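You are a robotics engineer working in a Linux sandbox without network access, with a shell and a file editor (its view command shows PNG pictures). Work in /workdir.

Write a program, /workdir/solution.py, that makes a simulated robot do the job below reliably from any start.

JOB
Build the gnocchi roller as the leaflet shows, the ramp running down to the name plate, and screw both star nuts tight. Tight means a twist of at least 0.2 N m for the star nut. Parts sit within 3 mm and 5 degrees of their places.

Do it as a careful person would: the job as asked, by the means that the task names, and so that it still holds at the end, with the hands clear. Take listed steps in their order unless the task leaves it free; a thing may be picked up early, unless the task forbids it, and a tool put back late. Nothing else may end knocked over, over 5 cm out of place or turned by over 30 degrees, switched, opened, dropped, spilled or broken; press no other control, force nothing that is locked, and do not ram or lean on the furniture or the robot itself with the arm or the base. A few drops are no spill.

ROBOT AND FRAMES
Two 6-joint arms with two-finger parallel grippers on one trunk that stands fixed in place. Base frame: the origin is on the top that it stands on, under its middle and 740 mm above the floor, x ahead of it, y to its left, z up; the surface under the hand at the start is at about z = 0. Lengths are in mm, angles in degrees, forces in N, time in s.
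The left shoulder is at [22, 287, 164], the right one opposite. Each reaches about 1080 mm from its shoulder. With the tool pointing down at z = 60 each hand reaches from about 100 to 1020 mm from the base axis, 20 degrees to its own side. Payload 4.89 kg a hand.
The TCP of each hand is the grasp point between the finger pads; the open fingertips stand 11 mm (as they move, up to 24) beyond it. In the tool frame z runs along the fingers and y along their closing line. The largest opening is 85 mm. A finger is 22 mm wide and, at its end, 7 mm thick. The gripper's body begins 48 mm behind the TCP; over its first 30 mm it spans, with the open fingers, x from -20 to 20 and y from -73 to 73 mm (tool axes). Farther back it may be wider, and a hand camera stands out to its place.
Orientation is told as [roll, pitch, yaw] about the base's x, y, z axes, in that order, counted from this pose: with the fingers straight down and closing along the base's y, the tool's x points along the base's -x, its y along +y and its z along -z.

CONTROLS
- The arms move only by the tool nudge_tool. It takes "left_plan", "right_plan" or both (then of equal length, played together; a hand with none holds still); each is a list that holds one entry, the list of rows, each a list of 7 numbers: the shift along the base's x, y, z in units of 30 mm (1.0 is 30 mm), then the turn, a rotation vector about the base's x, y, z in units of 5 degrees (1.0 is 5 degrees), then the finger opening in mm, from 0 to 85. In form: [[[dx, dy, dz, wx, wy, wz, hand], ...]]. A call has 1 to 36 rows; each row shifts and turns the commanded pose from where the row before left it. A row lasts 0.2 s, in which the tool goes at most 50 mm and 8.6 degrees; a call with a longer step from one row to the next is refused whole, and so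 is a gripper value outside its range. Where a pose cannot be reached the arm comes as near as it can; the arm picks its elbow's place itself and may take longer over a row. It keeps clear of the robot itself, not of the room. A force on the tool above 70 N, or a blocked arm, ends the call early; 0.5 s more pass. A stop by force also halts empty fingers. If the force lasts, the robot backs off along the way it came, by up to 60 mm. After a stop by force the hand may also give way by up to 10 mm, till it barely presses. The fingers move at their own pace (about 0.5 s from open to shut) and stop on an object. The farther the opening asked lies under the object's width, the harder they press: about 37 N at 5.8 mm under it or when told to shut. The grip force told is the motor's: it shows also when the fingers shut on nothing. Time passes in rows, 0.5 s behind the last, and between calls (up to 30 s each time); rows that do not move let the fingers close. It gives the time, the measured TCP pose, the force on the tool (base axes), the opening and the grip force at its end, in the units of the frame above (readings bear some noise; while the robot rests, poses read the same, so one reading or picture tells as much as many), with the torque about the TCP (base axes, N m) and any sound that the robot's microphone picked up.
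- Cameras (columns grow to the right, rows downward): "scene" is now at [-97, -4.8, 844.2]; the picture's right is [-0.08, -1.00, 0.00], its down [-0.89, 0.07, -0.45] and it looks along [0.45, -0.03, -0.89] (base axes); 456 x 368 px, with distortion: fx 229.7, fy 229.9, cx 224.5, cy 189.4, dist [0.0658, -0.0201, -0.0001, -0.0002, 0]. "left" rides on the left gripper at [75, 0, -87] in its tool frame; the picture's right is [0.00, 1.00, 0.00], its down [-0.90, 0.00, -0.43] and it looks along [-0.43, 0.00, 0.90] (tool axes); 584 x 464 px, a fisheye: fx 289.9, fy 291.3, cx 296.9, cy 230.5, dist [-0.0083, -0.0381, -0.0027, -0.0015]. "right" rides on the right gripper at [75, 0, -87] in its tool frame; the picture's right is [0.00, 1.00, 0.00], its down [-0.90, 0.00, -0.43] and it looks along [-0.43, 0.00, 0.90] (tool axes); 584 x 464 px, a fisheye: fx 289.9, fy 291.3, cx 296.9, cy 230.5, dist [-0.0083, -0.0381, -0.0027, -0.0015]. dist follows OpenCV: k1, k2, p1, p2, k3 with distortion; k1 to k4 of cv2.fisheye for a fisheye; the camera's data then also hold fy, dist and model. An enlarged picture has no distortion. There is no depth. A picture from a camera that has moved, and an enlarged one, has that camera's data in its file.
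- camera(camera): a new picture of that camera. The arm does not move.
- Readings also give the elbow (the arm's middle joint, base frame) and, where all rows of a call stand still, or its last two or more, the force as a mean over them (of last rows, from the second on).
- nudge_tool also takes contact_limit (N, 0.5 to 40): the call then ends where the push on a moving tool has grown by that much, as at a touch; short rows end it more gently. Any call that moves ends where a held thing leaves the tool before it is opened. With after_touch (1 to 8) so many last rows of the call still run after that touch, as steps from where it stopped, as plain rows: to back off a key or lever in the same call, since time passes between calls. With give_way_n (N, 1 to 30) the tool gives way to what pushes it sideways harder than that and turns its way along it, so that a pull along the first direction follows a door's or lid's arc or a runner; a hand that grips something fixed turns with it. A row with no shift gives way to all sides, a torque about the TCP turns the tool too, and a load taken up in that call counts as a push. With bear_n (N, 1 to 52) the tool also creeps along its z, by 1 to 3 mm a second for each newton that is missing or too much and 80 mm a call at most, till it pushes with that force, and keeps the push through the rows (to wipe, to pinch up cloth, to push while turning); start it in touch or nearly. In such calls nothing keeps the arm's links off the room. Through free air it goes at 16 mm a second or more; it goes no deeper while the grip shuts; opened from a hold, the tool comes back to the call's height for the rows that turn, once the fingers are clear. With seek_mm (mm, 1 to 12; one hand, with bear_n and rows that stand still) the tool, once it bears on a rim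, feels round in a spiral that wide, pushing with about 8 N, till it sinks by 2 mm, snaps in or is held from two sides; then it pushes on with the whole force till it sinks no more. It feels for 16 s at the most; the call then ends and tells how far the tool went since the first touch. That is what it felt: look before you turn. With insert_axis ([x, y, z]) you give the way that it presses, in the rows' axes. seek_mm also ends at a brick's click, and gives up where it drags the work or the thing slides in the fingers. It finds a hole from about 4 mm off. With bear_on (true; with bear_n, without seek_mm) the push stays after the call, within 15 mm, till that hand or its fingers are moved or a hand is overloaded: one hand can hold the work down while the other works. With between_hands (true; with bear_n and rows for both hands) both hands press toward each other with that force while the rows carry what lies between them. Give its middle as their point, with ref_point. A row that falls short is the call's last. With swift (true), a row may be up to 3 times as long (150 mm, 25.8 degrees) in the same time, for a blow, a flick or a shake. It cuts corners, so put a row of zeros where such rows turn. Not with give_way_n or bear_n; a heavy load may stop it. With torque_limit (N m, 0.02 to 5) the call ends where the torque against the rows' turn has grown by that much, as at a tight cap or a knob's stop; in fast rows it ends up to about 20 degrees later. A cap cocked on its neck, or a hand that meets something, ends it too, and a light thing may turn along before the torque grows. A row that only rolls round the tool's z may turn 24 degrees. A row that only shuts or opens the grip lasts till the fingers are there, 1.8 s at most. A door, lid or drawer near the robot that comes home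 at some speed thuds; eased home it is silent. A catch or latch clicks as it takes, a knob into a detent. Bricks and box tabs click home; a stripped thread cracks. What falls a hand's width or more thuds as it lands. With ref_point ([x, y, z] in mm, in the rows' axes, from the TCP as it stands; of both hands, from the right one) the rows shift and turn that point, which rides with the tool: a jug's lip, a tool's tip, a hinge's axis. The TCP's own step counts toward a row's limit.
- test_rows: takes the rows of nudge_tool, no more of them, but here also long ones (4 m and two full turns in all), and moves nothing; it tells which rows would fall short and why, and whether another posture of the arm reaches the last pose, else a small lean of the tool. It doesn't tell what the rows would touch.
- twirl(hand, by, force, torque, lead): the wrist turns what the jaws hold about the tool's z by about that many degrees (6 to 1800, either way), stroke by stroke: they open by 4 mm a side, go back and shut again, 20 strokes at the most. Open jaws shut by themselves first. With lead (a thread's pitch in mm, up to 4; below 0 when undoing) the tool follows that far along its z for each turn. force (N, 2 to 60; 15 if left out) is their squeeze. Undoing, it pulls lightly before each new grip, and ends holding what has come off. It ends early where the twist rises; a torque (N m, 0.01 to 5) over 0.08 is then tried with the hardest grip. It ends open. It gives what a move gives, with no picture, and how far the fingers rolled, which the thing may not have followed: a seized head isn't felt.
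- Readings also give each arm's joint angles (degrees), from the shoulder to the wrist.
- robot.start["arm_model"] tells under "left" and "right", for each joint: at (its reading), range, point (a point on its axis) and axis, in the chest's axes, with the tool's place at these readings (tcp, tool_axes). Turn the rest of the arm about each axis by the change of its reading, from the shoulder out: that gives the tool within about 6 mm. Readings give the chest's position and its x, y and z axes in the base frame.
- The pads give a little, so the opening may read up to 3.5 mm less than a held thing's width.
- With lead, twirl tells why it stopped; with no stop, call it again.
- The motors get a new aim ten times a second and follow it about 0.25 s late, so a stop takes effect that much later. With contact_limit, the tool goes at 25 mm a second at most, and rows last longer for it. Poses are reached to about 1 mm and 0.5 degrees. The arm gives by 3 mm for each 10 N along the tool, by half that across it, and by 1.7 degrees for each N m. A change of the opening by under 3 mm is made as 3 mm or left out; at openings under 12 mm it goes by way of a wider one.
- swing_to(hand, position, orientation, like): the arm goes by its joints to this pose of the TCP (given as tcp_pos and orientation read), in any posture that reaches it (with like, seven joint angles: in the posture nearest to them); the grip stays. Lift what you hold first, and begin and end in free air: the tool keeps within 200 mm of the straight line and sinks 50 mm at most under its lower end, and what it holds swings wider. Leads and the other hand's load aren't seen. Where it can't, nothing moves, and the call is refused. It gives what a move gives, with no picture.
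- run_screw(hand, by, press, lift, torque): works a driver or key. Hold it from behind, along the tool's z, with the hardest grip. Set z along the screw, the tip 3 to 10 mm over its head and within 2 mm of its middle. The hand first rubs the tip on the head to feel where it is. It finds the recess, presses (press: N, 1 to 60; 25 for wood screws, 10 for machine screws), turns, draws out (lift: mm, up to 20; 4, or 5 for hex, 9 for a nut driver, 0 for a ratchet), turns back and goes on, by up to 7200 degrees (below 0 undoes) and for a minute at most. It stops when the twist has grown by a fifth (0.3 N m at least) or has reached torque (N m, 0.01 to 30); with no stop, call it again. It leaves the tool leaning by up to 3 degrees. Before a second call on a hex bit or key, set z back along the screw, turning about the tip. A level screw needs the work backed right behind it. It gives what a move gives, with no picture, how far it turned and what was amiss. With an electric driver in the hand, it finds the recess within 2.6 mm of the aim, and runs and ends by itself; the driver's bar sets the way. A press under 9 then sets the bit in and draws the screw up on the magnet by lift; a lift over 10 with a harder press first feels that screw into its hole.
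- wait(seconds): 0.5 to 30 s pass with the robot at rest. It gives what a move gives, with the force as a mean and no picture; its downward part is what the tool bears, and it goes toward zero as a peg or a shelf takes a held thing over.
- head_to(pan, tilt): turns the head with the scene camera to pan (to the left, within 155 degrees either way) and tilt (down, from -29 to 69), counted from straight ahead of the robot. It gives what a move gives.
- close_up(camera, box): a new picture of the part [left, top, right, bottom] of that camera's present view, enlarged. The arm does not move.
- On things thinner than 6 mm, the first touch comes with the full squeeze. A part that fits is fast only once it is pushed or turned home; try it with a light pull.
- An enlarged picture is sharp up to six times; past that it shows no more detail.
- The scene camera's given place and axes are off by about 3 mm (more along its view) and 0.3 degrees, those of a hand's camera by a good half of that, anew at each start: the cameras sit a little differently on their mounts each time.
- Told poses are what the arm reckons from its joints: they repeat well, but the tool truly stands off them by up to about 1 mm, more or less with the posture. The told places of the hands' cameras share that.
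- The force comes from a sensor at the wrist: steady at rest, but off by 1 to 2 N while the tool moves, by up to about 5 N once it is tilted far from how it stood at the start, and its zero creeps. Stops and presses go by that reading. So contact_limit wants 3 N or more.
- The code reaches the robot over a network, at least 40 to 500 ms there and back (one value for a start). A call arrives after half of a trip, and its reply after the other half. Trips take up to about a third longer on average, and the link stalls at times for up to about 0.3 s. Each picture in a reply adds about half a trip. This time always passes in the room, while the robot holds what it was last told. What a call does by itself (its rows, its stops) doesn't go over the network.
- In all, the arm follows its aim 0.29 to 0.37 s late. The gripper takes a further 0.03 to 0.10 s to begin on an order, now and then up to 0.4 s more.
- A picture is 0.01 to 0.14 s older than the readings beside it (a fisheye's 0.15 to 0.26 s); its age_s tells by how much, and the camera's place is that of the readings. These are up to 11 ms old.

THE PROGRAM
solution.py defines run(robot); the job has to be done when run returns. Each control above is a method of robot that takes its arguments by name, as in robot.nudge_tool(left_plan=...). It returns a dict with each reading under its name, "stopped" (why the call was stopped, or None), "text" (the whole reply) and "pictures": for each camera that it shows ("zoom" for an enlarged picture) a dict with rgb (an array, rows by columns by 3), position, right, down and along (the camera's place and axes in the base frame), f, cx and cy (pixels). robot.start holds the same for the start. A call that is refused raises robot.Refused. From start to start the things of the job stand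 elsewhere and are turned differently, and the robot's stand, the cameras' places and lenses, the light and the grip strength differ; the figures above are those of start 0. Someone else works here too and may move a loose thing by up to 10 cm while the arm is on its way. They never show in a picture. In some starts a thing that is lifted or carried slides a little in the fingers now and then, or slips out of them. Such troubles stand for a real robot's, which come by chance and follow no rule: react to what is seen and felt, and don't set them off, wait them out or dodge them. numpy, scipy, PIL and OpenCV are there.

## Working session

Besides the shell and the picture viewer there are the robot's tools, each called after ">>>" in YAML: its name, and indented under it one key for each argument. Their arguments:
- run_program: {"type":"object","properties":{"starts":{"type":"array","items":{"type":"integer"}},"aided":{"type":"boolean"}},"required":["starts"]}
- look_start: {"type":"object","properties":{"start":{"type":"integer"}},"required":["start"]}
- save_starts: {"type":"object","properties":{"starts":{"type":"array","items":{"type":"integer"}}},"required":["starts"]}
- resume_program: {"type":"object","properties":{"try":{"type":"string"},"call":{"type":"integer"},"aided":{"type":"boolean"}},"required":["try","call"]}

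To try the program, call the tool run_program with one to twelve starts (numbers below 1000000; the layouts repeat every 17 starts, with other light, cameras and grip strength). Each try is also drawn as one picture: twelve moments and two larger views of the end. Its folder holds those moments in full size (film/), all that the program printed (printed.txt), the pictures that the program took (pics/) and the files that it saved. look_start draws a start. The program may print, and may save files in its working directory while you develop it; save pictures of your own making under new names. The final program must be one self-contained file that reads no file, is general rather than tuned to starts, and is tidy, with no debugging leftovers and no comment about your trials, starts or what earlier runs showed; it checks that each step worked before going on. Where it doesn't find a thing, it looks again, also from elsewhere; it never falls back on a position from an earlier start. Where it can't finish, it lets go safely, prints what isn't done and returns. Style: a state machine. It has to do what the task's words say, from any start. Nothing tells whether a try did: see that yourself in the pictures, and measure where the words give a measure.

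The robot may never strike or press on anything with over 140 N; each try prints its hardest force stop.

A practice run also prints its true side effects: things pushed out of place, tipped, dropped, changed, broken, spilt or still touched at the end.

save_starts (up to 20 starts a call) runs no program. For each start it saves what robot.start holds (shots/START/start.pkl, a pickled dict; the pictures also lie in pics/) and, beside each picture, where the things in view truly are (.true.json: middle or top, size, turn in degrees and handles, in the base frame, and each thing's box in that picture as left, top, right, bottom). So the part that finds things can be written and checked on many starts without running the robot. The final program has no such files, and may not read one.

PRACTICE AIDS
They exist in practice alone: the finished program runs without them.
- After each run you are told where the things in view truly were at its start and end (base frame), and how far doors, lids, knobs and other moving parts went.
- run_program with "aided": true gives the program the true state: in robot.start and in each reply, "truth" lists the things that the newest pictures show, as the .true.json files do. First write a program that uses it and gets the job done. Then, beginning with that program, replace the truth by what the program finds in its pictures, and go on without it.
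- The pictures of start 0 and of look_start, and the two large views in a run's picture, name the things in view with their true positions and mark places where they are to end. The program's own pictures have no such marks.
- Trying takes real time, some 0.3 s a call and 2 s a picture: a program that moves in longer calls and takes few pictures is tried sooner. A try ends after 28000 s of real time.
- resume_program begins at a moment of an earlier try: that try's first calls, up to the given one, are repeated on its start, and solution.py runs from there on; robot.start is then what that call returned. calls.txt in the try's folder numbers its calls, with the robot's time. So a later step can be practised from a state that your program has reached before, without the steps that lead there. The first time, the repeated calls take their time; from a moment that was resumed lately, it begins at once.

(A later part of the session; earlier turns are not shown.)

```bash
cd /workdir && cat src/g_world.py
```

```text
# ---------------------------------------------------------------- what stands where

FOUND, SURE, PLAIN = 0.5, 0.66, 0.8
FINE = (2, 1.2, 0.8, 0.6)
UNSEEN = Sighting(None, 0.0, 0.0, 0.0)


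class Thing:
    """Its pose is None while it is not known to lie anywhere. Clarity is how well the head last saw it."""

    def __init__(self, kind, pose=None):
        self.kind, self.shape, self.pose, self.clarity = kind, kind.shape, pose, 0.0
        self.taken_from = []

    @property
    def handled(self):
        return len(self.taken_from)

    @property
    def hulls(self):
        return self.shape.hulls.moved(self.pose)

    @property
    def corners(self):
        return apply(self.pose, self.shape.corners)

    @property
    def middle(self):
        return apply(self.pose, self.shape.middle)

    def has_lain(self, pose):
        """How often it has lain much like this, the present time included."""
        return sum(self.kind.apart(pose, other) < 0.6 * self.shape.radius for other in [*self.taken_from, self.pose])

    def put(self, pose):
        self.pose = pose if self.pose is None else self.kind.nearest(pose, self.pose)


def merit(sighting):
    return sighting.merit


class Relief:
    """The heights of things over the table, each top widened by a margin or, if that is below 0, narrowed."""

    cell = 2.0

    def __init__(self, hulls, margin, floor=0.0):
        self.size = int(2 * TABLE_REACH / self.cell)
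        self.heights = np.full((self.size, self.size), floor, np.float32)
        for corners in sorted((solid.corners for solid in hulls.solids), key=lambda c: c[:, 2].max()):
            if corners[:, 2].max() < 180:
                cv2.fillConvexPoly(self.heights, cv2.convexHull(self.cells(corners)), float(corners[:, 2].max()))
        width = 2 * round(abs(margin) / self.cell) + 1
        self.heights = (cv2.dilate if margin > 0 else cv2.erode)(self.heights, np.ones((width, width)))

    def cells(self, points):
        cells = (points[..., :2] - TABLE_MIDDLE[:2] + TABLE_REACH) / self.cell + 0.5
        return cells.astype(np.int32).clip(0, self.size - 1)

    def under(self, points):
        cells = self.cells(points)
        return self.heights[cells[..., 1], cells[..., 0]]


class World:
    """The base carries the parts that are mounted; the list of parts holds the loose ones."""

    def __init__(self):
        self.base, self.leaflet = Thing(BASE), Thing(LEAFLET)
        self.boards = [Thing(FRAME_BOARD), Thing(ROLLER_BOARD)]
        self.parts = [Thing(step.kind) for step in STEPS]
        self.mast = Thing(MAST, np.eye(4))
        self.background = None    # the head's last view with nothing amiss, and where it showed no loose part
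        self.refuted = []         # points at which a part was expected in vain

    def standing(self, *without):
        things = [self.base, self.leaflet, *self.boards, *self.parts, self.mast]
        return [thing for thing in things if thing.pose is not None and thing not in without]

    def loose(self, *without):
        return [part for part in self.standing(*without) if part in self.parts]

    def hulls(self, *without):
        return sum((thing.hulls for thing in self.standing(*without)), Hulls())

    def top(self, *without):
        """The height of the tallest thing but the leaflet."""
        things = self.standing(self.leaflet, self.mast, *without)
        return max([ROD_TOP] + [apply(thing.pose, thing.shape.points)[:, 2].max() for thing in things])

    def inland(self, points):
        """How far points lie at least from the table's edge, to go by the things that stand on it."""
        feet = np.concatenate([thing.corners[:, :2] for thing in self.standing(*self.parts)])
        sides = ConvexHull(feet).equations
        return -(points[..., :2] @ sides[:, :2].T + sides[:, 2]).max(-1)

    def in_the_way(self, step):
        """The loose parts of other kinds that lie under a step's part when that is in its place, or in its swing."""
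        place, shape = self.base.pose @ step.place, step.kind.shape
        cover = cKDTree(apply(place, shape.points)[:, :2])
        swing = sum((shape.hulls.moved(place @ rot_x(spin)) for spin in step.spins), Hulls())
        others = {part: apply(part.pose, part.shape.points) for part in self.loose() if part.kind is not step.kind}
        return [part for part, points in others.items()
                if cover.query(points[:, :2])[0].min() < 8 or swing.distance(points).min() < 6]

    def beside(self, thing):
        """The loose parts that lie close against a thing."""
        hulls = thing.hulls
        return [part for part in self.loose(thing) if hulls.distance(apply(part.pose, part.shape.points)).min() < 25]

    def forget(self, part):
        self.refuted.append(part.middle)
        part.pose = None

    def mount(self, part):
        self.parts.remove(part)
        self.base.shape = self.base.shape.carrying(part.shape, inv(self.base.pose) @ part.pose)

    def relief(self, thing):
        """What the thing may lie on; till the boards are found, a part is taken to lie on one."""
        if thing not in self.parts:
            return Relief(Hulls(), 0)
        floor = BOARD_TOP * any(board.pose is None for board in self.boards)
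        return Relief(self.hulls(thing, *self.loose()), -4, floor)

    def likely_spots(self, thing, view, middle=TABLE_MIDDLE, reach=TABLE_REACH, count=4):
        """Patches of the thing's size and colour, or just new ones, that no known thing accounts for.
        The nearer to the base, the likelier."""
        shape, colour = thing.shape, thing.kind.colour
        coloured = shape.skin_points[shape.skin_colours == colour]
        extent = np.sqrt(np.sort(coloured.var(0))[1:].mean())
        step = float(np.clip(extent / 5, 2.5, 8))
        points = middle * [1, 1, 0] + lattice(reach, reach, step)
        points[:, 2] = self.relief(thing).under(points) + np.abs(coloured[:, 2]).mean()
        view = view.without([part.corners for part in self.loose(thing)])
        paint, misleading = np.float32(view.pick(view.paints[colour], view.project(points))), (colour, "paper")
        if view.changed is not None and thing in self.parts:
            paint, misleading = np.maximum(paint, 0.35) * view.is_new(points), (colour,)
        paint *= view.shows(points)
        for other in self.standing(thing):
            showing = np.flatnonzero(paint > 0.1)
            behind = unit(points[showing] - view.eye) * 250 * (other.kind.colour in misleading)
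            paint[showing] *= ~other.hulls.hides(points[showing] + behind, view.eye, 3.0)
        if self.base.pose is not None:
            paint /= 1 + (np.linalg.norm(points - self.base.middle, axis=1) / 550) ** 4
        side = int(np.sqrt(len(points)))
        patch, surround = (cv2.GaussianBlur(paint.reshape(side, side), (0, 0), width * extent / step,
                                            borderType=cv2.BORDER_CONSTANT) for width in (0.8, 2.5))
        paint, spots = patch - surround, []
        while len(spots) < count and paint.max() > 0.05:
            row, column = np.unravel_index(paint.argmax(), paint.shape)
            spots.append(points[row * side + column])
            cv2.circle(paint, (int(column), int(row)), int(1.5 * extent / step + 2), 0, -1)
        return spots

    def search(self, thing, view, spots, rests):
        """The best sighting of a thing near any of these spots, lying in any of these ways."""
        kind, shape = thing.kind, thing.shape
        others, relief = self.hulls(thing), self.relief(thing)
        view = view.without([part.corners for part in self.loose(thing)])
        step = float(np.clip(shape.radius / 18, 2.5, 8))
        feet = np.r_[some(shape.corners, 40), some(shape.skin_points, 60)]
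        candidates = []
        for spot, rest in itertools.product(spots, rests):
            upright = rest[2, 2] > 0.999
            period = 360 / sum(like[2, 2] > 0.999 for like in kind.likenesses) if upright else 360
            shifts = spot + lattice(kind.spread, kind.spread, step)
            for yaw in np.arange(0, max(period, 60), np.clip(110 * step / shape.radius, 4, 15)):
                pose = rot_z(yaw) @ rest @ shift(*-kind.key)
                low = apply(pose, feet)
                shifts[:, 2] = (relief.under(low + shifts[:, None]) - low[:, 2]).max(1) - kind.sink * upright
                merits = rate_shifts(shape, pose, shifts, view, others, step)
                candidates.append((merits.max(), shift(*shifts[merits.argmax()]) @ pose, upright))
        tried, best = [], UNSEEN
        for _, pose, upright in sorted(candidates, key=lambda candidate: -candidate[0])[:120]:
            if len(tried) < 10 and all(kind.apart(pose, other) > 2.5 * step for other in tried):
                tried.append(pose)
                tilt = 0.5 if upright else 6.0
                sighting = fit(shape, pose, view, others, [6, 6, 4 if thing.handled else 1.5, tilt, tilt, 8],
                               reaches=(1.5 * step, step, 2, 1.2, 0.8))
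                best = max(best, self.weighed(thing, sighting, view, others), key=merit)
        return best

    def weighed(self, thing, seen, view, others):
        """A part cannot lie inside other things, nor have come where the picture is as before.
        Its colour tells nothing where that is all round it, too."""
        if thing not in self.parts:
            return seen
        skin = apply(seen.pose, thing.shape.skin_points)
        outline = cv2.convexHull(np.float32(view.project(skin)))[:, 0]
        outline = np.linspace(outline, np.roll(outline, 1, 0), 4, endpoint=False).reshape(-1, 2)
        surround = view.pick(view.paints[thing.kind.colour], 1.4 * outline - 0.4 * outline.mean(0)).mean()
        seen.colour = min(seen.colour, max(0.0, 1.2 - 1.4 * float(surround)))
        middle = apply(seen.pose, thing.shape.middle)
        seen.edges *= 0.8 ** sum(np.linalg.norm(point - middle) < 15 for point in self.refuted)
        sunk = others.distance(apply(seen.pose, thing.shape.skin_points - 3 * thing.shape.skin_normals)) < -1
        shown = skin[unhidden(skin, view, others)]
        return seen if sunk.mean() < 0.06 and view.is_new(shown).sum() > 0.6 * len(shown) else UNSEEN

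    def track(self, thing, view):
        """A sighting of a thing at its last place. Edges that run side by side are easily taken for each
        other, so a fit that leaves doubt is begun again from the likeliest shifts."""
        shape, others, pose, slack = thing.shape, self.hulls(thing), levelled(thing.pose), [4, 4, 0.5, 0.2, 0.2, 2]
        if thing in self.parts:
            tilt = 1.5 if thing.pose[2, 2] > 0.999 else 6.0
            pose, slack = thing.pose, [5, 5, 1.5, tilt, tilt, 5]
        best, shifts = fit(shape, pose, view, others, slack), lattice(12, 12, 1.5)
        for yaw in (0, 1.2, -1.2):
            if best.merit < PLAIN and best.seen > 0.05:
                turned = shift(*thing.middle) @ rot_z(yaw) @ shift(*-thing.middle) @ pose
                merits = rate_shifts(shape, turned, shifts, view, others, 1.5)
                for _ in range(2):
                    start = shifts[merits.argmax()]
                    merits[np.linalg.norm(shifts - start, axis=1) < 3.1] = 0
                    best = max(best, fit(shape, shift(*start) @ turned, view, others, slack, reaches=FINE), key=merit)
        return best

    def locate(self, thing, view):
        """A sighting of a thing at or near its last place, however it lies."""
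        seen, spots = self.track(thing, view), [apply(thing.pose, thing.kind.key)]
        if seen.merit < (0.75 if thing in self.parts else FOUND):
            spots += self.likely_spots(thing, view, spots[0], 45.0, 1) if thing in self.parts else []
            found = self.search(thing, view, spots, thing.kind.rests_to(3))
            seen = found if found.merit > seen.merit + 0.03 else seen
        seen = self.or_fallen(seen, thing, view, spots) if seen.merit < 0.75 else seen
        return self.reconsidered(seen, thing, view) if thing.handled else seen

    def reconsidered(self, seen, thing, view):
        """A part that has fallen may lie nearer, farther or another way up than it seems to at first."""
        others, sight = self.hulls(thing), unit(view.eye - apply(seen.pose, thing.shape.middle))
        poses = [shift(*step * sight) @ seen.pose @ double for step in leans(16, 8) for double in thing.kind.doubles]
        found = max((fit(thing.shape, pose, view, others, [5, 5, 4, 6, 6, 5]) for pose in poses), key=merit)
        return found if found.merit > seen.merit + 0.03 else seen

    def or_fallen(self, seen, thing, view, spots):
        """This sighting, or a clearly better one of a part that has been handled and now lies askew."""
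        found = self.search(thing, view, spots, thing.kind.tumbles) if thing.handled else UNSEEN
        return found if found.merit > max(0.6, seen.merit + 0.04) else seen

    def pick_out(self, thing, view, poses, slack):
        """The best sighting of a thing that should be close to one of these poses."""
        others = self.hulls(thing)
        poses = sorted(poses, key=lambda pose: -judge(thing.shape, pose, view, others).merit)
        return max((fit(thing.shape, pose, view, others, slack) for pose in poses[:3]), key=merit)

    def find(self, thing, view, ranks=2):
        """Searches at the thing's last place and round it, then on the boards, then all over the table."""
        areas = [(board.pose[:3, 3], 200.0, 3) for board in self.boards if board.pose is not None]
        areas = areas * (thing in self.parts) + [(TABLE_MIDDLE, TABLE_REACH, 4)]
        best, rests = UNSEEN, thing.kind.rests_to(ranks)
        if thing.pose is not None:
            best = self.search(thing, view, [apply(thing.pose, thing.kind.key)], rests)
            areas.insert(0, (thing.pose[:3, 3], 140.0 + thing.kind.spread, 3))
        for area in areas:
            if best.merit < SURE:
                best = max(best, self.search(thing, view, self.likely_spots(thing, view, *area), rests), key=merit)
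        if best.merit < SURE and thing.handled:
            return self.or_fallen(best, thing, view, self.likely_spots(thing, view, count=2))
        return self.along_card(best.pose, view) if thing is self.leaflet and best.pose is not None else best

    def along_card(self, pose, view):
        """The leaflet faces the work. Its ruled lines pass for its ends: of all shifts along it, the one that
        explains most wins."""
        others, pose = self.hulls(self.leaflet), pose @ rot_z(180 * (apply(inv(pose), TABLE_MIDDLE)[1] > 0))
        fits = [fit(LEAFLET.shape, levelled(pose @ shift(x)), view, others, [6, 6, 1, 0.3, 0.3, 3], reaches=(9, 5, 2))
                for x in leans(240)]
        best = max(fits, key=lambda sighting: sighting.match ** 2 * sighting.seen)
        return fit(LEAFLET.shape, levelled(best.pose), view, others, [4, 4, 0.5, 0.2, 0.2, 2])

    def find_board(self, board, view):
        """A board is looked for under the first part that it holds."""
        kind, seat = board.kind.seats[0]
        anchor = max([self.search(part, view, [spot], [turn(rotvec(seat))]) for part in self.parts if part.kind is kind
                      for spot in self.likely_spots(part, view, count=5)] + [UNSEEN], key=merit)
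        if anchor.merit > FOUND:
            board.pose = levelled(anchor.pose @ inv(seat))
            seen = self.locate(board, view)
            if seen.merit < 0.35:
                seen = self.search(board, view, anchor.pose[:3, 3] + lattice(90, 90, 90), board.kind.rests[0])
            if seen.merit > 0.35:
                board.put(seen.pose)

    def find_landmarks(self, view):
        for thing in (self.leaflet, self.base):
            if thing.pose is None:
                self.note(thing, self.find(thing, view))
                if thing.pose is not None:
                    self.note(thing, self.track(thing, view))

    def take_stock(self, view, ranks=2):
        """Finds what the view shows of all that has no known place: first on the boards' holders, then anywhere."""
        self.find_landmarks(view)
        for board in self.boards:
            if board.pose is None:
                self.find_board(board, view)
            for (kind, seat), part in itertools.product(board.kind.seats, self.parts):
                if part.kind is kind and part.pose is None and board.pose is not None:
                    self.note(part, self.search(part, view, [apply(board.pose @ seat, kind.key)], kind.rests[0]))
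        for part in sorted(self.parts, key=lambda part: -part.shape.radius):
            if part.pose is None:
                self.note(part, self.find(part, view, ranks))

    def note(self, thing, seen):
        if seen.merit > FOUND:
            thing.put(seen.pose)
            thing.clarity = seen.merit

    def review(self, view):
        """Checks all things against the head's view, and searches for those that have moved."""
        doubtful = []
        if self.background:
            view.compare(*self.background)
        for thing in self.standing(self.mast):
            seen = self.track(thing, view)
            if seen.merit < max(0.35, 0.8 * thing.clarity):
                doubtful.append((thing, seen))
            elif np.linalg.norm((apply(seen.pose, thing.shape.corners) - thing.corners)[:, :2], axis=1).max() > 8:
                self.note(thing, seen)
            else:
                thing.clarity = seen.merit
        for thing, seen in doubtful:
            found = self.find(thing, view, ranks=3)
            if found.merit > max(FOUND, seen.merit + 0.1):
                self.note(thing, found)
            elif seen.merit > 0.4 or seen.seen < 0.25:
                thing.clarity = seen.merit
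            elif thing not in (self.leaflet, *self.boards):
                thing.pose = None
        self.take_stock(view, ranks=3 if doubtful else 2)
        self.remember(view)

    def remember(self, view):
        """Keeps the head's view, if it shows all parts, to tell later what has changed."""
        if len(self.loose()) == len(self.parts):
            self.background = view.tone, view.without([part.corners for part in self.parts], 12).open
```

```bash
cd /workdir && cat src/h_plan.py
```

```text
# ---------------------------------------------------------------- planning

STEEPEST = 64.0
HOVER, BACK_OFF = 70.0, 50.0
HEADROOM, ELBOW_ROOM = 27.0, 5.0

Place = collections.namedtuple("Place", "pose cost")
Plan = collections.namedtuple("Plan", "cost hand part grasp place opening release")
Fingers = collections.namedtuple("Fingers", "cost opening")
Drag = collections.namedtuple("Drag", "cost hand pose way")


class Purpose(enum.IntEnum):
    """What a part is picked up for. The value tells how often it has to be taken anew after that, at most."""
    MOUNT = 0    # to set it in its place
    STAND = 1    # to stand it so that it can be set in from there
    LAY = 2      # to lay it where it can be stood up
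    MOVE = 3     # to move it where it can be laid down


ASIDE = list(Purpose)[1:]
DETOURS = (0, 12, 15, 24)    # what each purpose costs before any move is counted
EASIEST = 3.5                # about the least that a move of a detour costs


def thinned(points, cell):
    return points[np.unique(points // cell, axis=0, return_index=True)[1]]


@functools.cache
def reach_of_fingers(width):
    """Points of the gripper as it opens round something of this width."""
    return thinned(np.concatenate([gripper_shape(round(min(width + spare, WIDEST))).points for spare in (0, 8)]), 9)


def finite(costs):
    """The indices of the finite costs; if there are none, of the first one."""
    return np.flatnonzero(np.isfinite(costs)) if np.isfinite(costs).any() else [0]


def ball_gaps(points, centres, radii):
    return (np.linalg.norm(points[..., None, :] - centres, axis=-1) - radii).min(-1)


def turns_between(a, b):
    return np.degrees(np.arccos(np.clip(((a[..., :3, :3] * b[..., :3, :3]).sum((-1, -2)) - 1) / 2, -1, 1)))


class Room:
    """All that a hand, its arm and the part that it handles have to keep clear of. Plans are made with the full
    margins and carried out with a share of them, so that they outlast a closer look."""

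    def __init__(self, world, hand, part=None, share=0.4):
        self.hand, self.part, self.share = hand, part, share
        self.hulls, self.top = world.hulls(part), world.top(part)
        self.skyline = Relief(self.hulls, 28)
        self.points = np.concatenate([apply(thing.pose, thing.shape.points) for thing in world.standing(part)])
        other = next(other for other in hand.body.hands if other is not hand)
        _, _, centres, radii = other.arm.balls(other.pose[None])
        gripper = apply(other.pose, [[0, 0, -20], [0, 0, -70], [0, 0, -120], [50, 0, -100]])
        columns = [each.arm.root * [1, 1, share] for each in (hand, other) for share in (0.2, 0.6, 1)]
        centres, radii = np.r_[columns, centres[0], gripper], np.r_[[60] * 6, radii, [60] * 4]
        self.robot_balls = centres, radii
        other_arm = (centres[3:, None] + radii[3:, None, None] * BALL).reshape(-1, 3)
        rim = [] if world.leaflet.pose is None else [apply(world.leaflet.pose, LEAFLET.shape.edge_points)]
        self.tree = cKDTree(self.points)
        self.coarse_tree = cKDTree(np.concatenate([thinned(self.points, 12), other_arm, *rim]))
        self.finger_cache = {}

    def arm_gaps(self, poses):
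        """For each tool pose: how near the arm comes to anything (far below 0 if out of reach), and its roll."""
        leeway, roll, centres, radii = self.hand.arm.balls(poses)
        distances = self.coarse_tree.query(centres, distance_upper_bound=95)[0]
        return np.where(leeway > self.share, (np.minimum(distances, centres[..., 2]) - radii).min(1), -np.inf), roll

    def strain(self, poses):
        """How awkward it is for the arm to come to each tool pose and to leave it; infinite where it will not do."""
        lean = np.degrees(np.arccos(np.clip(-poses[..., 2, 2], -1, 1)))
        costs, upright = np.full(lean.shape, np.inf), lean < STEEPEST
        if upright.any():
            gaps, roll = self.arm_gaps(poses[upright])
            gaps = np.minimum(gaps, self.arm_gaps(backed(poses[upright], BACK_OFF))[0])
            costs[upright] = np.where(gaps > self.share * ELBOW_ROOM, (lean[upright] / 32) ** 2 + (roll / 150) ** 2
                                      + (np.maximum(0, 32 - gaps) / 10) ** 2, np.inf)
        for pose in self.hand.shunned:
            near = np.linalg.norm(poses[..., :2, 3] - pose[:2, 3], axis=-1) < 130
            costs += 3 * near * np.exp(-(turns_between(poses, pose) / 25) ** 2)
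        return costs

    def handling(self, places, options):
        """For each place and each grasp: how awkward it is to put the part there, or to take it from there."""
        poses = np.array([place.pose for place in places])[:, None] @ np.array([grasp.pose for grasp in options])
        floors = [[min(BOARD_TOP, apply(place.pose, self.part.shape.corners)[:, 2].min())] for place in places]
        clear = np.transpose([(poses[:, i, 2, :3] @ gripper_shape(round(grasp.width)).corners.T).min(1)
                              for i, grasp in enumerate(options)]) + poses[..., 2, 3] > floors
        costs = np.full(clear.shape, np.inf)
        costs[clear] = np.concatenate([self.strain(few) for few in np.array_split(poses[clear], len(places) // 8 + 1)])
        return costs + [[place.cost] for place in places]

    def prospects(self, options, places, goals):
        """For each place: the least cost of taking the part on from there to one of these goals."""
        costs = self.handling(goals, options).min(0) + [grasp.cost for grasp in options]
        options, costs = [options[i] for i in finite(costs)], costs[finite(costs)]
        costs, ground = self.handling(places, options) + costs, Relief(self.hulls, 2)
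        for j, i in np.argwhere(np.isfinite(costs)):
            points = apply(places[j].pose @ options[i].pose, reach_of_fingers(options[i].width))
            costs[j, i] += np.inf if np.any(points[:, 2] < ground.under(points)) else 0
        return costs.min(1)

    def gap(self, shape, poses, reach=10.0):
        """How near a shape comes to the table and the things at any of these poses."""
        points = np.concatenate([apply(pose, shape.points) for pose in poses])
        gap = min(points[:, 2].min(), self.hulls.distance(points, reach).min())
        if gap > 0:
            near = self.tree.query_ball_point(apply(poses[0], shape.middle), shape.radius + reach)
            if near:
                gap = min(gap, shape.hulls.distance(apply(inv(poses[0]), self.points[near]), reach).min())
        return gap

    def fingers(self, pose, grasp):
        """The best opening to come to a grasp with or to leave it with, and a cost for how tight that is."""
        width = grasp.width
        key = (width, *(pose[:3] * [10, 10, 10, 1]).round(1).ravel())
        if key not in self.finger_cache:
            shut = self.gap(gripper_shape(round(width)), [lifted(pose, height) for height in (0, 15, 40, 80)])
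            room, opening = shut, None
            for spare in (2.5, 4, 6, 9) * bool(shut > self.share):
                wider = min(round(width + 2 * spare), grasp.widest)
                gap = self.gap(gripper_shape(wider), [backed(pose, back) for back in (0, 12, 35, HOVER)])
                gap = min(gap, 0.35 * (wider - width))
                if opening is not None and gap <= room:
                    break
                room, opening = gap, wider
            room = min(room, shut)
            self.finger_cache[key] = Fingers(0.6 * max(0, 5 - room) if room > self.share else np.inf, opening)
        return self.finger_cache[key]

    def outline(self, hold):
        """Points of the gripper and of its load, in the tool frame."""
        points = gripper_shape(60).points[::4]
        return points if hold is None else np.r_[points, apply(hold, self.part.shape.points[::4])]

    def above(self, pose, hold=None, headroom=HEADROOM):
        """The tool pose, raised over all things. With a load, which may slip, only over those that are near."""
        points = apply(pose, self.outline(hold))
        ground = self.top if hold is None else self.skyline.under(points)
        return lifted(pose, max(0.0, np.max(ground + headroom - points[:, 2])))

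    def flight(self, start, end, hold, headroom):
        """Stops from above one tool pose to above another. A load goes no higher than it has to."""
        ends = [self.above(pose, hold, headroom) for pose in (start, end)]
        if hold is None:
            return ends
        poses = np.array([start, *self.hand.sweep([start, lifted(end, start[2, 3] - end[2, 3])], 25, 10)])
        poses[:, 2, 3] = 0
        heights = maximum_filter1d([self.above(pose, hold, headroom)[2, 3] for pose in poses], 3)
        heights[[0, -1]] = np.maximum(heights[[0, -1]], [pose[2, 3] for pose in ends])
        poses[:, 2, 3] = np.minimum(np.maximum.accumulate(heights), np.maximum.accumulate(heights[::-1])[::-1])
        return list(poses)

    def swept(self, stops, hold):
        """The tool poses on a way from stop to stop, and the points of the gripper and its load at each."""
        poses, outline = self.hand.sweep(stops, 25, 10), self.outline(hold)
        return poses, np.array([apply(pose, outline) for pose in poses])

    def arm_clear(self, stops, hold, margin):
        """Whether on this way the arm keeps its distance from everything, and the hand from the robot."""
        poses, points = self.swept(stops, hold)
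        gaps, roll = self.arm_gaps(poses)
        if gaps.min() < margin or np.abs(np.diff(roll, prepend=roll[0])).max() > 90:
            return False
        _, _, centres, radii = self.hand.arm.balls(poses)
        few, upper_arm = points[:, ::12], slice(0, len(radii) // 2)
        return min(ball_gaps(few, *self.robot_balls).min(),
                   ball_gaps(few, centres[:, None, upper_arm], radii[upper_arm]).min()) > 8

    def route(self, start, end, hold=None):
        """Stops on a way from one tool pose to another: up, across and down. None if there is no way."""
        first, last = self.arm_gaps(np.array([start, end]))[0]
        for margin, headroom in itertools.product((25.0, 10 * self.share), (HEADROOM, 60, 110, 170, 250)):
            stops = self.flight(start, end, hold, headroom)
            arm_margin = min(margin, max(first, -8) - 2, max(last, self.share * ELBOW_ROOM) - 2)
            if (self.arm_clear([start, *stops, end], hold, arm_margin)
                    and self.hulls.distance(self.swept(stops, hold)[1].reshape(-1, 3), margin).min() >= margin
                    and self.gap(gripper_shape(40), backed(straight(end, stops[-1], 25, 10), 10)) > 0
                    and self.gap(gripper_shape(40), backed(straight(stops[0], start, 25, 10)[:-1], 10)) > -4):
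                return [*stops, end]
        return None

    def way_back(self, end):
        """A way to a pose, if need be by going back along the hand's trail till a way opens."""
        trail = [self.hand.pose, *self.hand.trail[::-1]]
        for i in range(0, len(trail), 4):
            stops = self.route(trail[i], end)
            if stops:
                return trail[1:i + 1] + stops
        return trail[1:] + [end]

    def viewpoints(self, point, distance):
        """Tool poses from which the hand's camera sees a point past the fingers, the easiest first."""
        aim = inv(shift(*CAMERA_PLACE + distance * np.array([-0.2, 0, 1])))
        poses = np.array([shift(*point) @ rot_z(yaw) @ DOWNWARD @ aim for yaw in range(0, 360, 30)])
        costs = self.strain(poses) + turns_between(poses, self.hand.pose) / 180
        return [poses[i] for i in np.argsort(costs) if np.isfinite(costs[i])]

    def way_to(self, pose):
        """A way for the empty hand that the robot agrees with, or None."""
        stops = self.route(self.hand.pose, pose)
        return stops if stops and self.hand.reaches(stops) else None

    def plan(self, options, places, holding=False):
        """The cheapest way to take the part with one of these grasps to one of these places, or None."""
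        holds = np.array([grasp.pose for grasp in options])
        picks = self.part.pose @ holds
        costs = np.array([grasp.cost for grasp in options]) + (
            0 if holding else self.strain(picks) + turns_between(picks, self.hand.pose) / 300)
        usable = finite(costs)
        goals = np.array([place.pose for place in places])[:, None] @ holds[usable]
        totals = (costs[usable] + self.handling(places, [options[i] for i in usable])
                  + turns_between(goals, picks[usable]) / 300)
        queue = [(totals[j, i], 0, j, i) for j, i in np.argwhere(np.isfinite(totals))]
        heapq.heapify(queue)
        ways_in, misses = {}, 0
        while queue and misses < 12:
            cost, stage, j, i = heapq.heappop(queue)
            grasp, pick, goal = options[usable[i]], picks[usable[i]], goals[j, i]
            if stage < 2:
                cost += 0 if holding and stage == 0 else self.fingers((pick, goal)[stage], grasp).cost
                if np.isfinite(cost) and ways_in.get(i, True) is not None:
                    heapq.heappush(queue, (cost, stage + 1, j, i))
                continue
            if i not in ways_in:
                stops = [] if holding else self.route(self.hand.pose, backed(pick, HOVER))
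                ways_in[i] = stops if holding or stops and self.hand.reaches(stops + [pick]) else None
            if ways_in[i] is not None:
                stops = self.route(pick, goal, inv(grasp.pose))
                if stops and self.hand.reaches(ways_in[i] + [pick] + stops):
                    return Plan(cost, self.hand, self.part, grasp, places[j].pose,
                                self.fingers(pick, grasp).opening, self.fingers(goal, grasp).opening)
                misses += 1
        return None

    def ease(self, pose):
        """About the least cost of taking the part from a pose."""
        options = self.part.kind.grasps
        picks = pose @ np.array([grasp.pose for grasp in options])
        costs = self.strain(picks)
        return min(costs[i] + self.fingers(picks[i], options[i]).cost for i in np.argsort(costs)[:12])

    def drag(self, places):
        """The cheapest way to slide the part to one of these places with the shut fingers on its top, or None."""
        part, middle = self.part, self.part.middle
        skin = apply(part.pose, part.shape.skin_points[part.shape.skin_seen(apply(inv(part.pose), middle + 900 * UP))])
        spots = sorted(thinned(skin, 12), key=lambda spot: np.hypot(*(spot - middle)[:2]) - 2 * spot[2])[:3]
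        tilts = [np.eye(4)] + [turn(lean * rot_z(way)[:3, 0]) for lean in (15, 30, 45) for way in range(0, 360, 30)]
        poses = np.array([backed(shift(*spot) @ tilt @ rot_z(roll) @ DOWNWARD, fingertip(0) + 5)
                          for spot in spots for tilt in tilts for roll in range(0, 360, 45)])
        strain = self.strain(poses)
        for place in sorted(places, key=lambda place: place.cost):
            way = (place.pose - part.pose)[:3, 3]
            costs = strain + self.strain(shift(*way) @ poses) + place.cost
            for i in sorted(finite(costs), key=costs.item)[:40] * bool(np.isfinite(costs).any()):
                sweep = straight(poses[i], shift(*way) @ poses[i], 10, 10)
                if self.gap(gripper_shape(0), sweep) > 3 and self.way_to(backed(poses[i], 20)):
                    return Drag(costs[i], self.hand, poses[i], way)
        return None


def final_places(world, step):
    """The poses in which a step's part is right."""
    return [Place(world.base.pose @ step.place @ rot_x(spin) @ like, abs(spin) / 40)
            for spin in step.spins for like in step.kind.likenesses]


def sliding_places(world, part, rooms):
    """The places that a part can be slid to; they cost the less, the more easily it can be taken from there."""
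    hulls, upright = world.hulls(part), world.hulls(part, *world.boards)
    points, places = apply(part.pose, part.shape.points[::3]), []
    least = min(hulls.distance(points).min(), 0) - 1.5
    for bearing in range(0, 360, 20):
        for length in range(10, 151, 10):
            way = length * rot_z(bearing)[:3, 0]
            if hulls.distance(points + way).min() < least or world.inland(part.middle + way) < min(
                    20, world.inland(part.middle)):
                break
            if length in (30, 60, 100, 150):
                pose = shift(*way) @ part.pose
                cost = min(30, *[room.ease(pose) for room in rooms]) - upright.distance(points + way, 60.0).min() / 15
                places.append(Place(pose, cost + length / 100 + 4 * part.has_lain(pose)))
    return places


def resting_places(world, part, rests):
    """Free places on the boards or the table where a part can be put down in one of these ways."""
    hulls, kind = world.hulls(part, *world.boards), part.kind
    boards = [board for board in world.boards if board.pose is not None]
    board_hulls, edge = sum((board.hulls for board in boards), Hulls()), min(kind.shape.radius, 45)
    spots = TABLE_MIDDLE + lattice(300, 500, 25)
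    spots = list(spots[(world.inland(spots) > edge) & (board_hulls.distance(spots, 99.0) > kind.shape.radius + 10)])
    for board in boards:
        seats = np.array([seat[:2, 3] for _, seat in board.kind.seats])
        spots += [apply(board.pose, spot + BOARD_TOP * UP) for spot in lattice(110 - edge, 135 - edge, 20)
                  if np.linalg.norm(seats - spot[:2], axis=1).min() > 60]
    spots = np.array(spots).reshape(-1, 3)
    room = np.min([hulls.distance(spots + height * UP, 150.0) for height in (5, 25, 60)], axis=0) if len(spots) else 0
    costs = (np.linalg.norm(spots - TABLE_MIDDLE, axis=1) / 200 + np.linalg.norm(spots - part.middle, axis=1) / 500
             + np.maximum(0, 300 - spots[:, 0]) / 50 + np.maximum(0, kind.shape.radius + 50 - room) / 15
             + (spots[:, 2] < 1))
    chosen = []
    for i in np.argsort(costs):
        if len(chosen) < 6 and all(np.linalg.norm(spots[i] - spots[j]) > 70 for j in chosen):
            chosen.append(i)
    rests = {tuple((rest @ like)[2, :3].round(2)): rest @ like for rest in rests for like in kind.likenesses}
    rests = sorted(rests.values(), key=lambda rest: -rest[2, :3] @ part.pose[2, :3])[:4]
    places = []
    for i, rest, yaw in itertools.product(chosen, rests, range(0, 360, 30)):
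        pose = rot_z(yaw) @ rest
        pose = shift(*spots[i] - apply(pose, kind.shape.middle) * [1, 1, 0]) @ pose
        pose = lifted(pose, spots[i, 2] - apply(pose, kind.shape.points)[:, 2].min())
        if hulls.distance(apply(pose, kind.shape.points[::5])).min() > 8:
            places.append(Place(pose, costs[i] + 8 * part.has_lain(pose)))
    return places
```

```bash
cd /workdir && cat src/f_kinds.py src/e_hand.py
```

```text
# ---------------------------------------------------------------- how things lie, are held and are set in

Grasp = collections.namedtuple("Grasp", "pose point width cost final widest")


def grasps(point, closing, approach, width, depth, leans, cost=0.0, final=True, widest=WIDEST):
    """Tool poses that pinch a point along `closing`, with the fingertips `depth` beyond it. The tool comes
    along `approach`, leant about the closing line. Only final grasps are used to set the part in.
    The fingers have room to open to `widest`."""
    found = []
    for lean, side in itertools.product(leans, (1, -1)):
        pose = np.eye(4)
        pose[:3, 1] = side * unit(closing)
        pose[:3, 2] = apply(turn(unit(closing) * lean), unit(approach))
        pose[:3, 0] = np.cross(pose[:3, 1], pose[:3, 2])
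        pose[:3, 3] = point + pose[:3, 2] * (depth - fingertip(width))
        found.append(Grasp(pose, np.array(point, float), width, cost, final, widest))
    return found


def leans(most, step=15):
    return range(-most, most + 1, step)


def both_ways(*angles):
    return [sign * angle for angle in angles for sign in (1, -1)]


def round_grasps(point, width, depth, angles, step=6, **options):
    """Grasps from all sides of an upright round piece."""
    return [grasp for angle in range(0, 180, step) for grasp in grasps(
        point, rot_z(angle)[:3, 0], -UP, width, depth, angles, **options)]


def barrel_grasps(x, step, angles, depths):
    """Grasps from all sides of a roller; deep ones at right angles to its axle are the best.
    Where its sides are not free, it can be taken by the barrel's ends."""
    found = []
    for spin, lean, depth in itertools.product(range(0, 360, step), angles, depths):
        _, closing, approach = rot_x(spin)[:3, :3].T
        found += grasps((x, 0, 0), closing, approach, 35.4, depth, [lean], abs(lean) / 15 + (8 - depth) / 2)
    for approach in (rot_x(spin)[:3, 2] for spin in range(0, 360, 10)):
        found += grasps(-12 * approach, X, approach, 78, 5, [0], cost=2, final=False)
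    return found


@dataclass(eq=False)
class Kind:
    """A sort of thing."""
    name: str
    shape: Shape
    colour: str
    rests: tuple = ([np.eye(4)],)       # the ways it can lie, in ranks from the commonest on
    stands: tuple = (np.eye(4),)        # the ways to put it down from which it can be set in
    lays: tuple = ()                    # ways to put it down that lead toward those
    likenesses: tuple = (np.eye(4),)    # the turns that leave it looking the same
    doubles: tuple = (np.eye(4),)       # the turns that leave its outline much the same
    grasps: tuple = ()
    entry: float = 0.0                  # how far it is lowered into its place
    sink: float = 0.0                   # how far its pegs go into holes when it is upright
    axis: np.ndarray = None             # the axis that it may turn about in its place
    seats: tuple = ()                   # a board's holders for parts

    def __post_init__(self):
        self.key = self.shape.skin_points[self.shape.skin_colours == self.colour].mean(0)
        self.spread = 6 + 0.3 * self.shape.radius

    def rests_to(self, rank):
        return list(itertools.chain(*self.rests[:rank]))

    def ways_down(self, regrips):
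        """The ways to put it down after which it has to be taken anew so often."""
        return (self.stands, self.lays, self.rests[-1] * bool(self.lays))[regrips - 1]

    def grasps_for(self, regrips):
        return [grasp for grasp in self.grasps if grasp.final or regrips]

    def tumbles(self):
        """Tilts of all sorts, as a part may have after a fall."""
        spacing = np.clip(1000 / self.shape.radius, 14, 20)
        ups = []
        for tilt in np.arange(spacing, 180, spacing):
            for bearing in np.linspace(0, 360, int(360 * np.sin(np.radians(tilt)) / spacing) + 1, endpoint=False):
                up = (rot_z(bearing) @ rot_x(tilt))[:3, 2]
                if not ups or max(np.max(ups @ like[:3, :3] @ up) for like in self.likenesses) < np.cos(
                        np.radians(0.7 * spacing)):
                    ups.append(up)
        return [aligning(up, UP) for up in ups]

    def apart(self, a, b):
        """How far two poses are apart, as the largest shift of a corner."""
        corners = self.shape.corners
        return min(np.linalg.norm(apply(a @ like, corners) - apply(b, corners), axis=1).max()
                   for like in self.likenesses)

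    def nearest(self, pose, other):
        """Of the poses that look like this one, the nearest to another."""
        return pose @ max(self.likenesses, key=lambda like: np.sum((pose @ like)[:3, :3] * other[:3, :3]))

    def offset(self, pose, place):
        """How a pose is off a place: sideways, upward, and by what angle."""
        error = inv(place) @ self.nearest(pose, place)
        angle = np.linalg.norm(rotvec(error))
        if self.axis is not None:
            angle = angle_between(error[:3, :3] @ self.axis, self.axis)
        return np.hypot(*error[:2, 3]), error[2, 3], angle


HALF_TURNS = [np.eye(4), rot_z(180)]
BASE = Kind("base", base_shape(), "teal")
LEAFLET = Kind("leaflet", leaflet_shape(), "paper")
MAST = Kind("mast", mast_shape(), "black")
RAMP = Kind("ramp", ramp_shape(), "wood", entry=12, sink=12,
            rests=[[np.eye(4), rot_y(27), rot_y(-27)], [rot_y(90), rot_y(-90)], [rot_x(163.4), rot_x(-90)]],
            stands=[rot_y(angle) for angle in both_ways(27, 45)], lays=[rot_x(-90), rot_y(90), rot_y(-90)],
            doubles=[np.eye(4), shift(y=-81.9) @ rot_x(16.6) @ rot_y(180) @ shift(y=81.9)],
            grasps=grasps((0, 6, 15), X, -UP, 54, 6, range(-30, 46, 15))
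            + grasps((0, 12, 19), X, -UP, 54, 4, leans(45), cost=1)
            + grasps((0, 14, 10), X, UP, 54, 5, [*leans(45), -37], final=False)
            + grasps((0, 28, 17), X, -Y, 54, 4, leans(30), final=False)
            + grasps((0, -16, 10), X, Y, 54, 3, leans(30), final=False)
            + grasps((17, 47, 18), UP, -X, 36, 3, leans(30), final=False)
            + grasps((-17, 47, 18), UP, X, 36, 3, leans(30), final=False))
FRAME = Kind("side frame", frame_shape(), "cream", likenesses=HALF_TURNS, entry=101,
             rests=[[np.eye(4)], [rot_y(90)], [rot_x(94.7), rot_x(180)]], lays=[rot_y(90), rot_x(94.7)],
             grasps=grasps((0, 0, 65), X, -UP, 16, 12, leans(45))
             + grasps((0, 0, 72), Y, -UP, 78.2, -2, both_ways(35, 45, 55), cost=3)
             + grasps((0, 0, 72), Y, -UP, 78.2, 3, both_ways(75, 90, 105), cost=1, final=False)
             + grasps((0, 0, 72), Y, -UP, 78.2, -2, both_ways(65, 75, 90, 105, 115), cost=3, final=False)
             + grasps((5, 0, 75), Y, -X, 25.8, 2.5, [0], cost=2, final=False, widest=30)
             + grasps((-5, 0, 75), Y, X, 25.8, 2.5, [0], cost=2, final=False, widest=30)
             + grasps((0, 0, 40), X, UP, 16, 8, leans(135), final=False))
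PLAIN_ROLLER = Kind("plain roller", roller_shape(crank=False), "wood", entry=38, axis=X,
                    grasps=barrel_grasps(0, 10, leans(36, 18), [8]),
                    likenesses=[half @ rot_x(angle) for half in HALF_TURNS for angle in range(0, 360, 10)])
CRANK_DOWN = [rot_x(-78), rot_x(78)]
CRANK_ROLLER = Kind("crank roller", roller_shape(crank=True), "wood", entry=38, axis=X,
                    grasps=barrel_grasps(12, 5, leans(18, 9), [8, 5]), rests=[CRANK_DOWN], stands=CRANK_DOWN)
HOPPER = Kind("hopper", hopper_shape(), "teal", likenesses=HALF_TURNS, entry=16,
              rests=[[np.eye(4)], [rot_x(108)], [rot_x(180)]], lays=[rot_x(108)],
              grasps=grasps((0, 0, 20), Y, -UP, 36.8, 9, leans(45))
              + grasps((0, 0, 24), X, -UP, 50.8, 4, leans(60), cost=2, final=False)
              + grasps((43, 0, 2.5), X, UP, 41.9, 4, leans(30), cost=2, final=False))
NUT = Kind("star nut", nut_shape(), "black", entry=11, axis=UP,
           likenesses=[rot_z(angle) for angle in range(0, 360, 60)],
           rests=[[np.eye(4)], [rot_x(tilt) @ rot_z(spin) for tilt in (79, 90, 104, 118) for spin in (0, 30)],
                  [rot_x(180)]],
           lays=[rot_x(79) @ rot_z(angle) for angle in (0, 30)],
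           grasps=round_grasps((0, 0, 35), 26.2, 3.5, [0], step=15)
           + round_grasps((0, 0, 35), 26.2, 3, both_ways(20, 35, 45, 53, 60), final=False)
           + round_grasps((0, 0, 13), 15, 2.5, both_ways(90, 105, 120, 135) + [180], final=False)
           + grasps((0, 0, 21), UP, X, 42, 2, range(0, 360, 15), cost=2, final=False))
PUSHER = Kind("dough pusher", pusher_shape(), "brown", likenesses=HALF_TURNS, entry=29,
              rests=[[np.eye(4)], [rot_x(77), rot_y(77), rot_x(109), rot_y(123)], [rot_x(180)]],
              lays=[rot_x(77), rot_y(77)],
              grasps=grasps((0, 0, 31.4), Y, -UP, 39.6, 4.5, leans(30))
              + round_grasps((0, 0, 52), 24, 7, leans(45), step=90, cost=3)
              + round_grasps((0, 0, 52), 24, 7, leans(60), cost=4, final=False)
              + grasps((0, 0, 30), UP, X, 60.5, 4, range(0, 360, 15), cost=2, final=False)
              + grasps((0, 0, 14), X, UP, 42, 3, leans(90), cost=1, final=False)
              + grasps((0, 0, 14), Y, UP, 28, 3, leans(90), cost=1, final=False))
PEGS = (-75, 70), (-5, 70)
FRAME_BOARD = Kind("side frame board", board_shape(PEGS), "board", likenesses=HALF_TURNS,
                   seats=[(RAMP, shift(70, 60, BOARD_TOP) @ rot_z(180))]
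                   + [(FRAME, shift(*peg, BOARD_TOP)) for peg in PEGS])
ROLLER_BOARD = Kind("roller board", board_shape(), "board", likenesses=HALF_TURNS,
                    seats=[(CRANK_ROLLER, shift(5, -20, 34) @ rot_z(90) @ rot_x(-78)),
                           (PLAIN_ROLLER, shift(-70, 40, 34) @ rot_z(90))])

Step = collections.namedtuple("Step", "name kind place spins", defaults=[(0,)])

# The leaflet's steps, with each part's place on the base. The crank is on the right, seen from the name plate,
# and may stand at any of its spins.
STEPS = [
    Step("ramp", RAMP, shift(0, -20, BASE_TOP)),
    Step("first side frame", FRAME, shift(-ROD_X, ROD_Y, BASE_TOP)),
    Step("second side frame", FRAME, shift(ROD_X, ROD_Y, BASE_TOP)),
    Step("plain roller", PLAIN_ROLLER, shift(0, ROD_Y + SLOT_Y, 85)),
    Step("crank roller", CRANK_ROLLER, shift(0, ROD_Y - SLOT_Y, 85), range(-170, 181, 10)),
    Step("hopper", HOPPER, shift(0, ROD_Y, 105)),
    Step("first star nut", NUT, shift(-ROD_X, ROD_Y, 110)),
    Step("second star nut", NUT, shift(ROD_X, ROD_Y, 110)),
    Step("dough pusher", PUSHER, shift(0, ROD_Y, 110)),
]


# ---------------------------------------------------------------- moving and looking

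ROW_STEP, ROW_ANGLE = 35.0, 7.0
PARKS = {"left": shift(290, 210, 620) @ DOWNWARD, "right": shift(290, -210, 620) @ DOWNWARD}


class Setback(Exception):
    """Something did not go as meant."""


def rows_through(poses, opening):
    return [[*map(float, np.r_[(b[:3, 3] - a[:3, 3]) / 30, rotvec(b @ inv(a)) / 5]), float(opening)]
            for a, b in zip(poses, poses[1:])]


class Hand:
    """One arm with its gripper and its camera."""

    def __init__(self, body, name):
        self.body, self.name, self.opening = body, name, WIDEST
        start = body.robot.start
        self.arm = Arm(start["arm_model"][name], np.array(start["chest position"]))
        self.read(start)
        self.camera = Camera(body.robot, name)
        self.mount = inv(self.pose) @ camera_pose(self.camera.lens)
        self.trail = []      # the way that it has come through free air since it was parked
        self.shunned = []    # poses at which something has gone wrong in the present step

    def read(self, reply):
        self.pose = shift(*reply[self.name + "_tcp_pos"])
        self.pose[:3, :3] = Rotation.from_euler("xyz", reply[self.name + "_orientation"], degrees=True).as_matrix()
        self.pose = self.pose @ DOWNWARD
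        self.gap = reply[self.name + "_finger_gap"]

    @property
    def shape(self):
        return gripper_shape(int(np.clip(round(self.gap), 0, WIDEST)))

    def sweep(self, stops, step=ROW_STEP, step_angle=ROW_ANGLE):
        return np.array([pose for a, b in zip(stops, stops[1:]) for pose in self.arm.sweep(a, b, step, step_angle)[1:]])

    def follow(self, poses, **options):
        """Takes the tool through these poses, one to a row, and lets it come to rest.
        Returns why it stopped early, or None."""
        for first in range(0, len(poses), 32):
            piece = [*straight(self.pose, poses[first], 45, 8), *poses[first + 1:first + 32]]
            rows = rows_through(piece + piece[-1:] * 2, self.opening)
            reply = self.body.call("nudge_tool", **{self.name + "_plan": [rows]}, **options)
            leaning = re.search(r"leant on something, up to \d\d+", reply["text"])
            stopped = reply["stopped"] or leaning and f"the arm {leaning[0]} N"
            distance, angle = between(self.pose, piece[-1])
            if stopped or distance > 8 or angle > 3:
                return stopped or "the arm fell short"
        return None

    def move(self, target, step=ROW_STEP, **options):
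        """A straight move that has to arrive."""
        stopped = self.follow(straight(self.pose, target, step, ROW_ANGLE)[1:], **options)
        if stopped:
            raise Setback(stopped)

    def feel(self, target, force, step=2.5):
        """A slow straight move that ends at a touch. Returns why it stopped early, or None."""
        return self.follow(straight(self.pose, target, step, ROW_ANGLE)[1:], contact_limit=force)

    def travel(self, stops):
        """A move through free air, by way of these poses."""
        poses = [self.pose, *self.sweep([self.pose, *stops])]
        stopped = self.follow(poses[1:])
        self.trail += poses[:np.argmin([sum(between(pose, self.pose)) for pose in poses])] + [self.pose]
        if stopped:
            raise Setback(stopped)

    def reaches(self, stops):
        """Whether the robot itself says that the hand can go by way of these poses."""
        poses = self.sweep([self.pose, *stops], 200, 45)
        rows = rows_through([self.pose, *poses[::-(len(poses) // 36 + 1)][::-1]], 60)
        try:
            reply = self.body.robot.test_rows(**{self.name + "_plan": [rows]})
        except self.body.robot.Refused:
            return False
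        return "short" not in reply["text"]

    def grip(self, opening):
        self.opening = float(np.clip(opening, 0, WIDEST))
        self.follow([self.pose])

    def settle(self, target, within):
        """Closes in on a pose till the measured pose agrees with it."""
        for _ in range(4):
            if max(between(self.pose, target)) > within:
                self.move(target, step=10)

    def look(self, points, margin=10.0, tiles=1):
        """An enlarged view of the region of these points, made of tiles x tiles pictures."""
        eye = self.pose @ self.mount
        pixels, lens = self.camera.pixels(eye, points), self.camera.lens
        scale = lens["f"] / np.linalg.norm(points - eye[:3, 3], axis=1).mean()
        half = np.clip(np.ptp(pixels, axis=0).max() / 2 + margin * scale, 50, 170)
        centre = np.array([lens["cx"], lens["cy"]])
        middle = ((pixels.min(0) + pixels.max(0)) / 2).clip(centre - 215 + half, centre + 215 - half)
        size = min(half, 1.15 * half / tiles)
        middles = middle + list(itertools.product(np.linspace(size - half, half - size, tiles), repeat=2))
        view = self.camera.zoom(np.c_[middles - size, middles + size])
        view.mask([apply(self.pose, solid.corners) for solid in self.shape.in_view.solids], 1.5)
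        return view


class Body:
    """The robot: its two hands and its head."""

    def __init__(self, robot):
        self.robot = robot
        self.hands = [Hand(self, name) for name in HANDS]
        self.camera = Camera(robot, "scene")
        self.eye = None

    def call(self, control, **arguments):
        reply = getattr(self.robot, control)(**arguments)
        for hand in self.hands:
            hand.read(reply)
        return reply

    def face_table(self):
        self.call("head_to", pan=0, tilt=62)
        self.eye = camera_pose(self.robot.camera(camera="scene")["pictures"]["scene"])

    def survey(self):
        """The head's view of the table."""
        tile = level(rectangle(158, 200), 0)
        tiles = [self.camera.pixels(self.eye, tile + [x, y, 0]) for x in (370, 85, 655) for y in (0, -370, 370)]
        view = self.camera.zoom([np.r_[corners.min(0), corners.max(0)] for corners in tiles])
        for hand in self.hands:
            view.mask([apply(hand.pose, solid.corners) for solid in hand.shape.in_view.solids], 8)
            view.mask([np.r_[a + radius * BALL, b + radius * BALL]
                       for a, b, radius in hand.arm.posture(hand.pose[None])[2]], 10)
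        view.mask([solid.corners for solid in MAST.shape.hulls.solids], 8)
        return view
```

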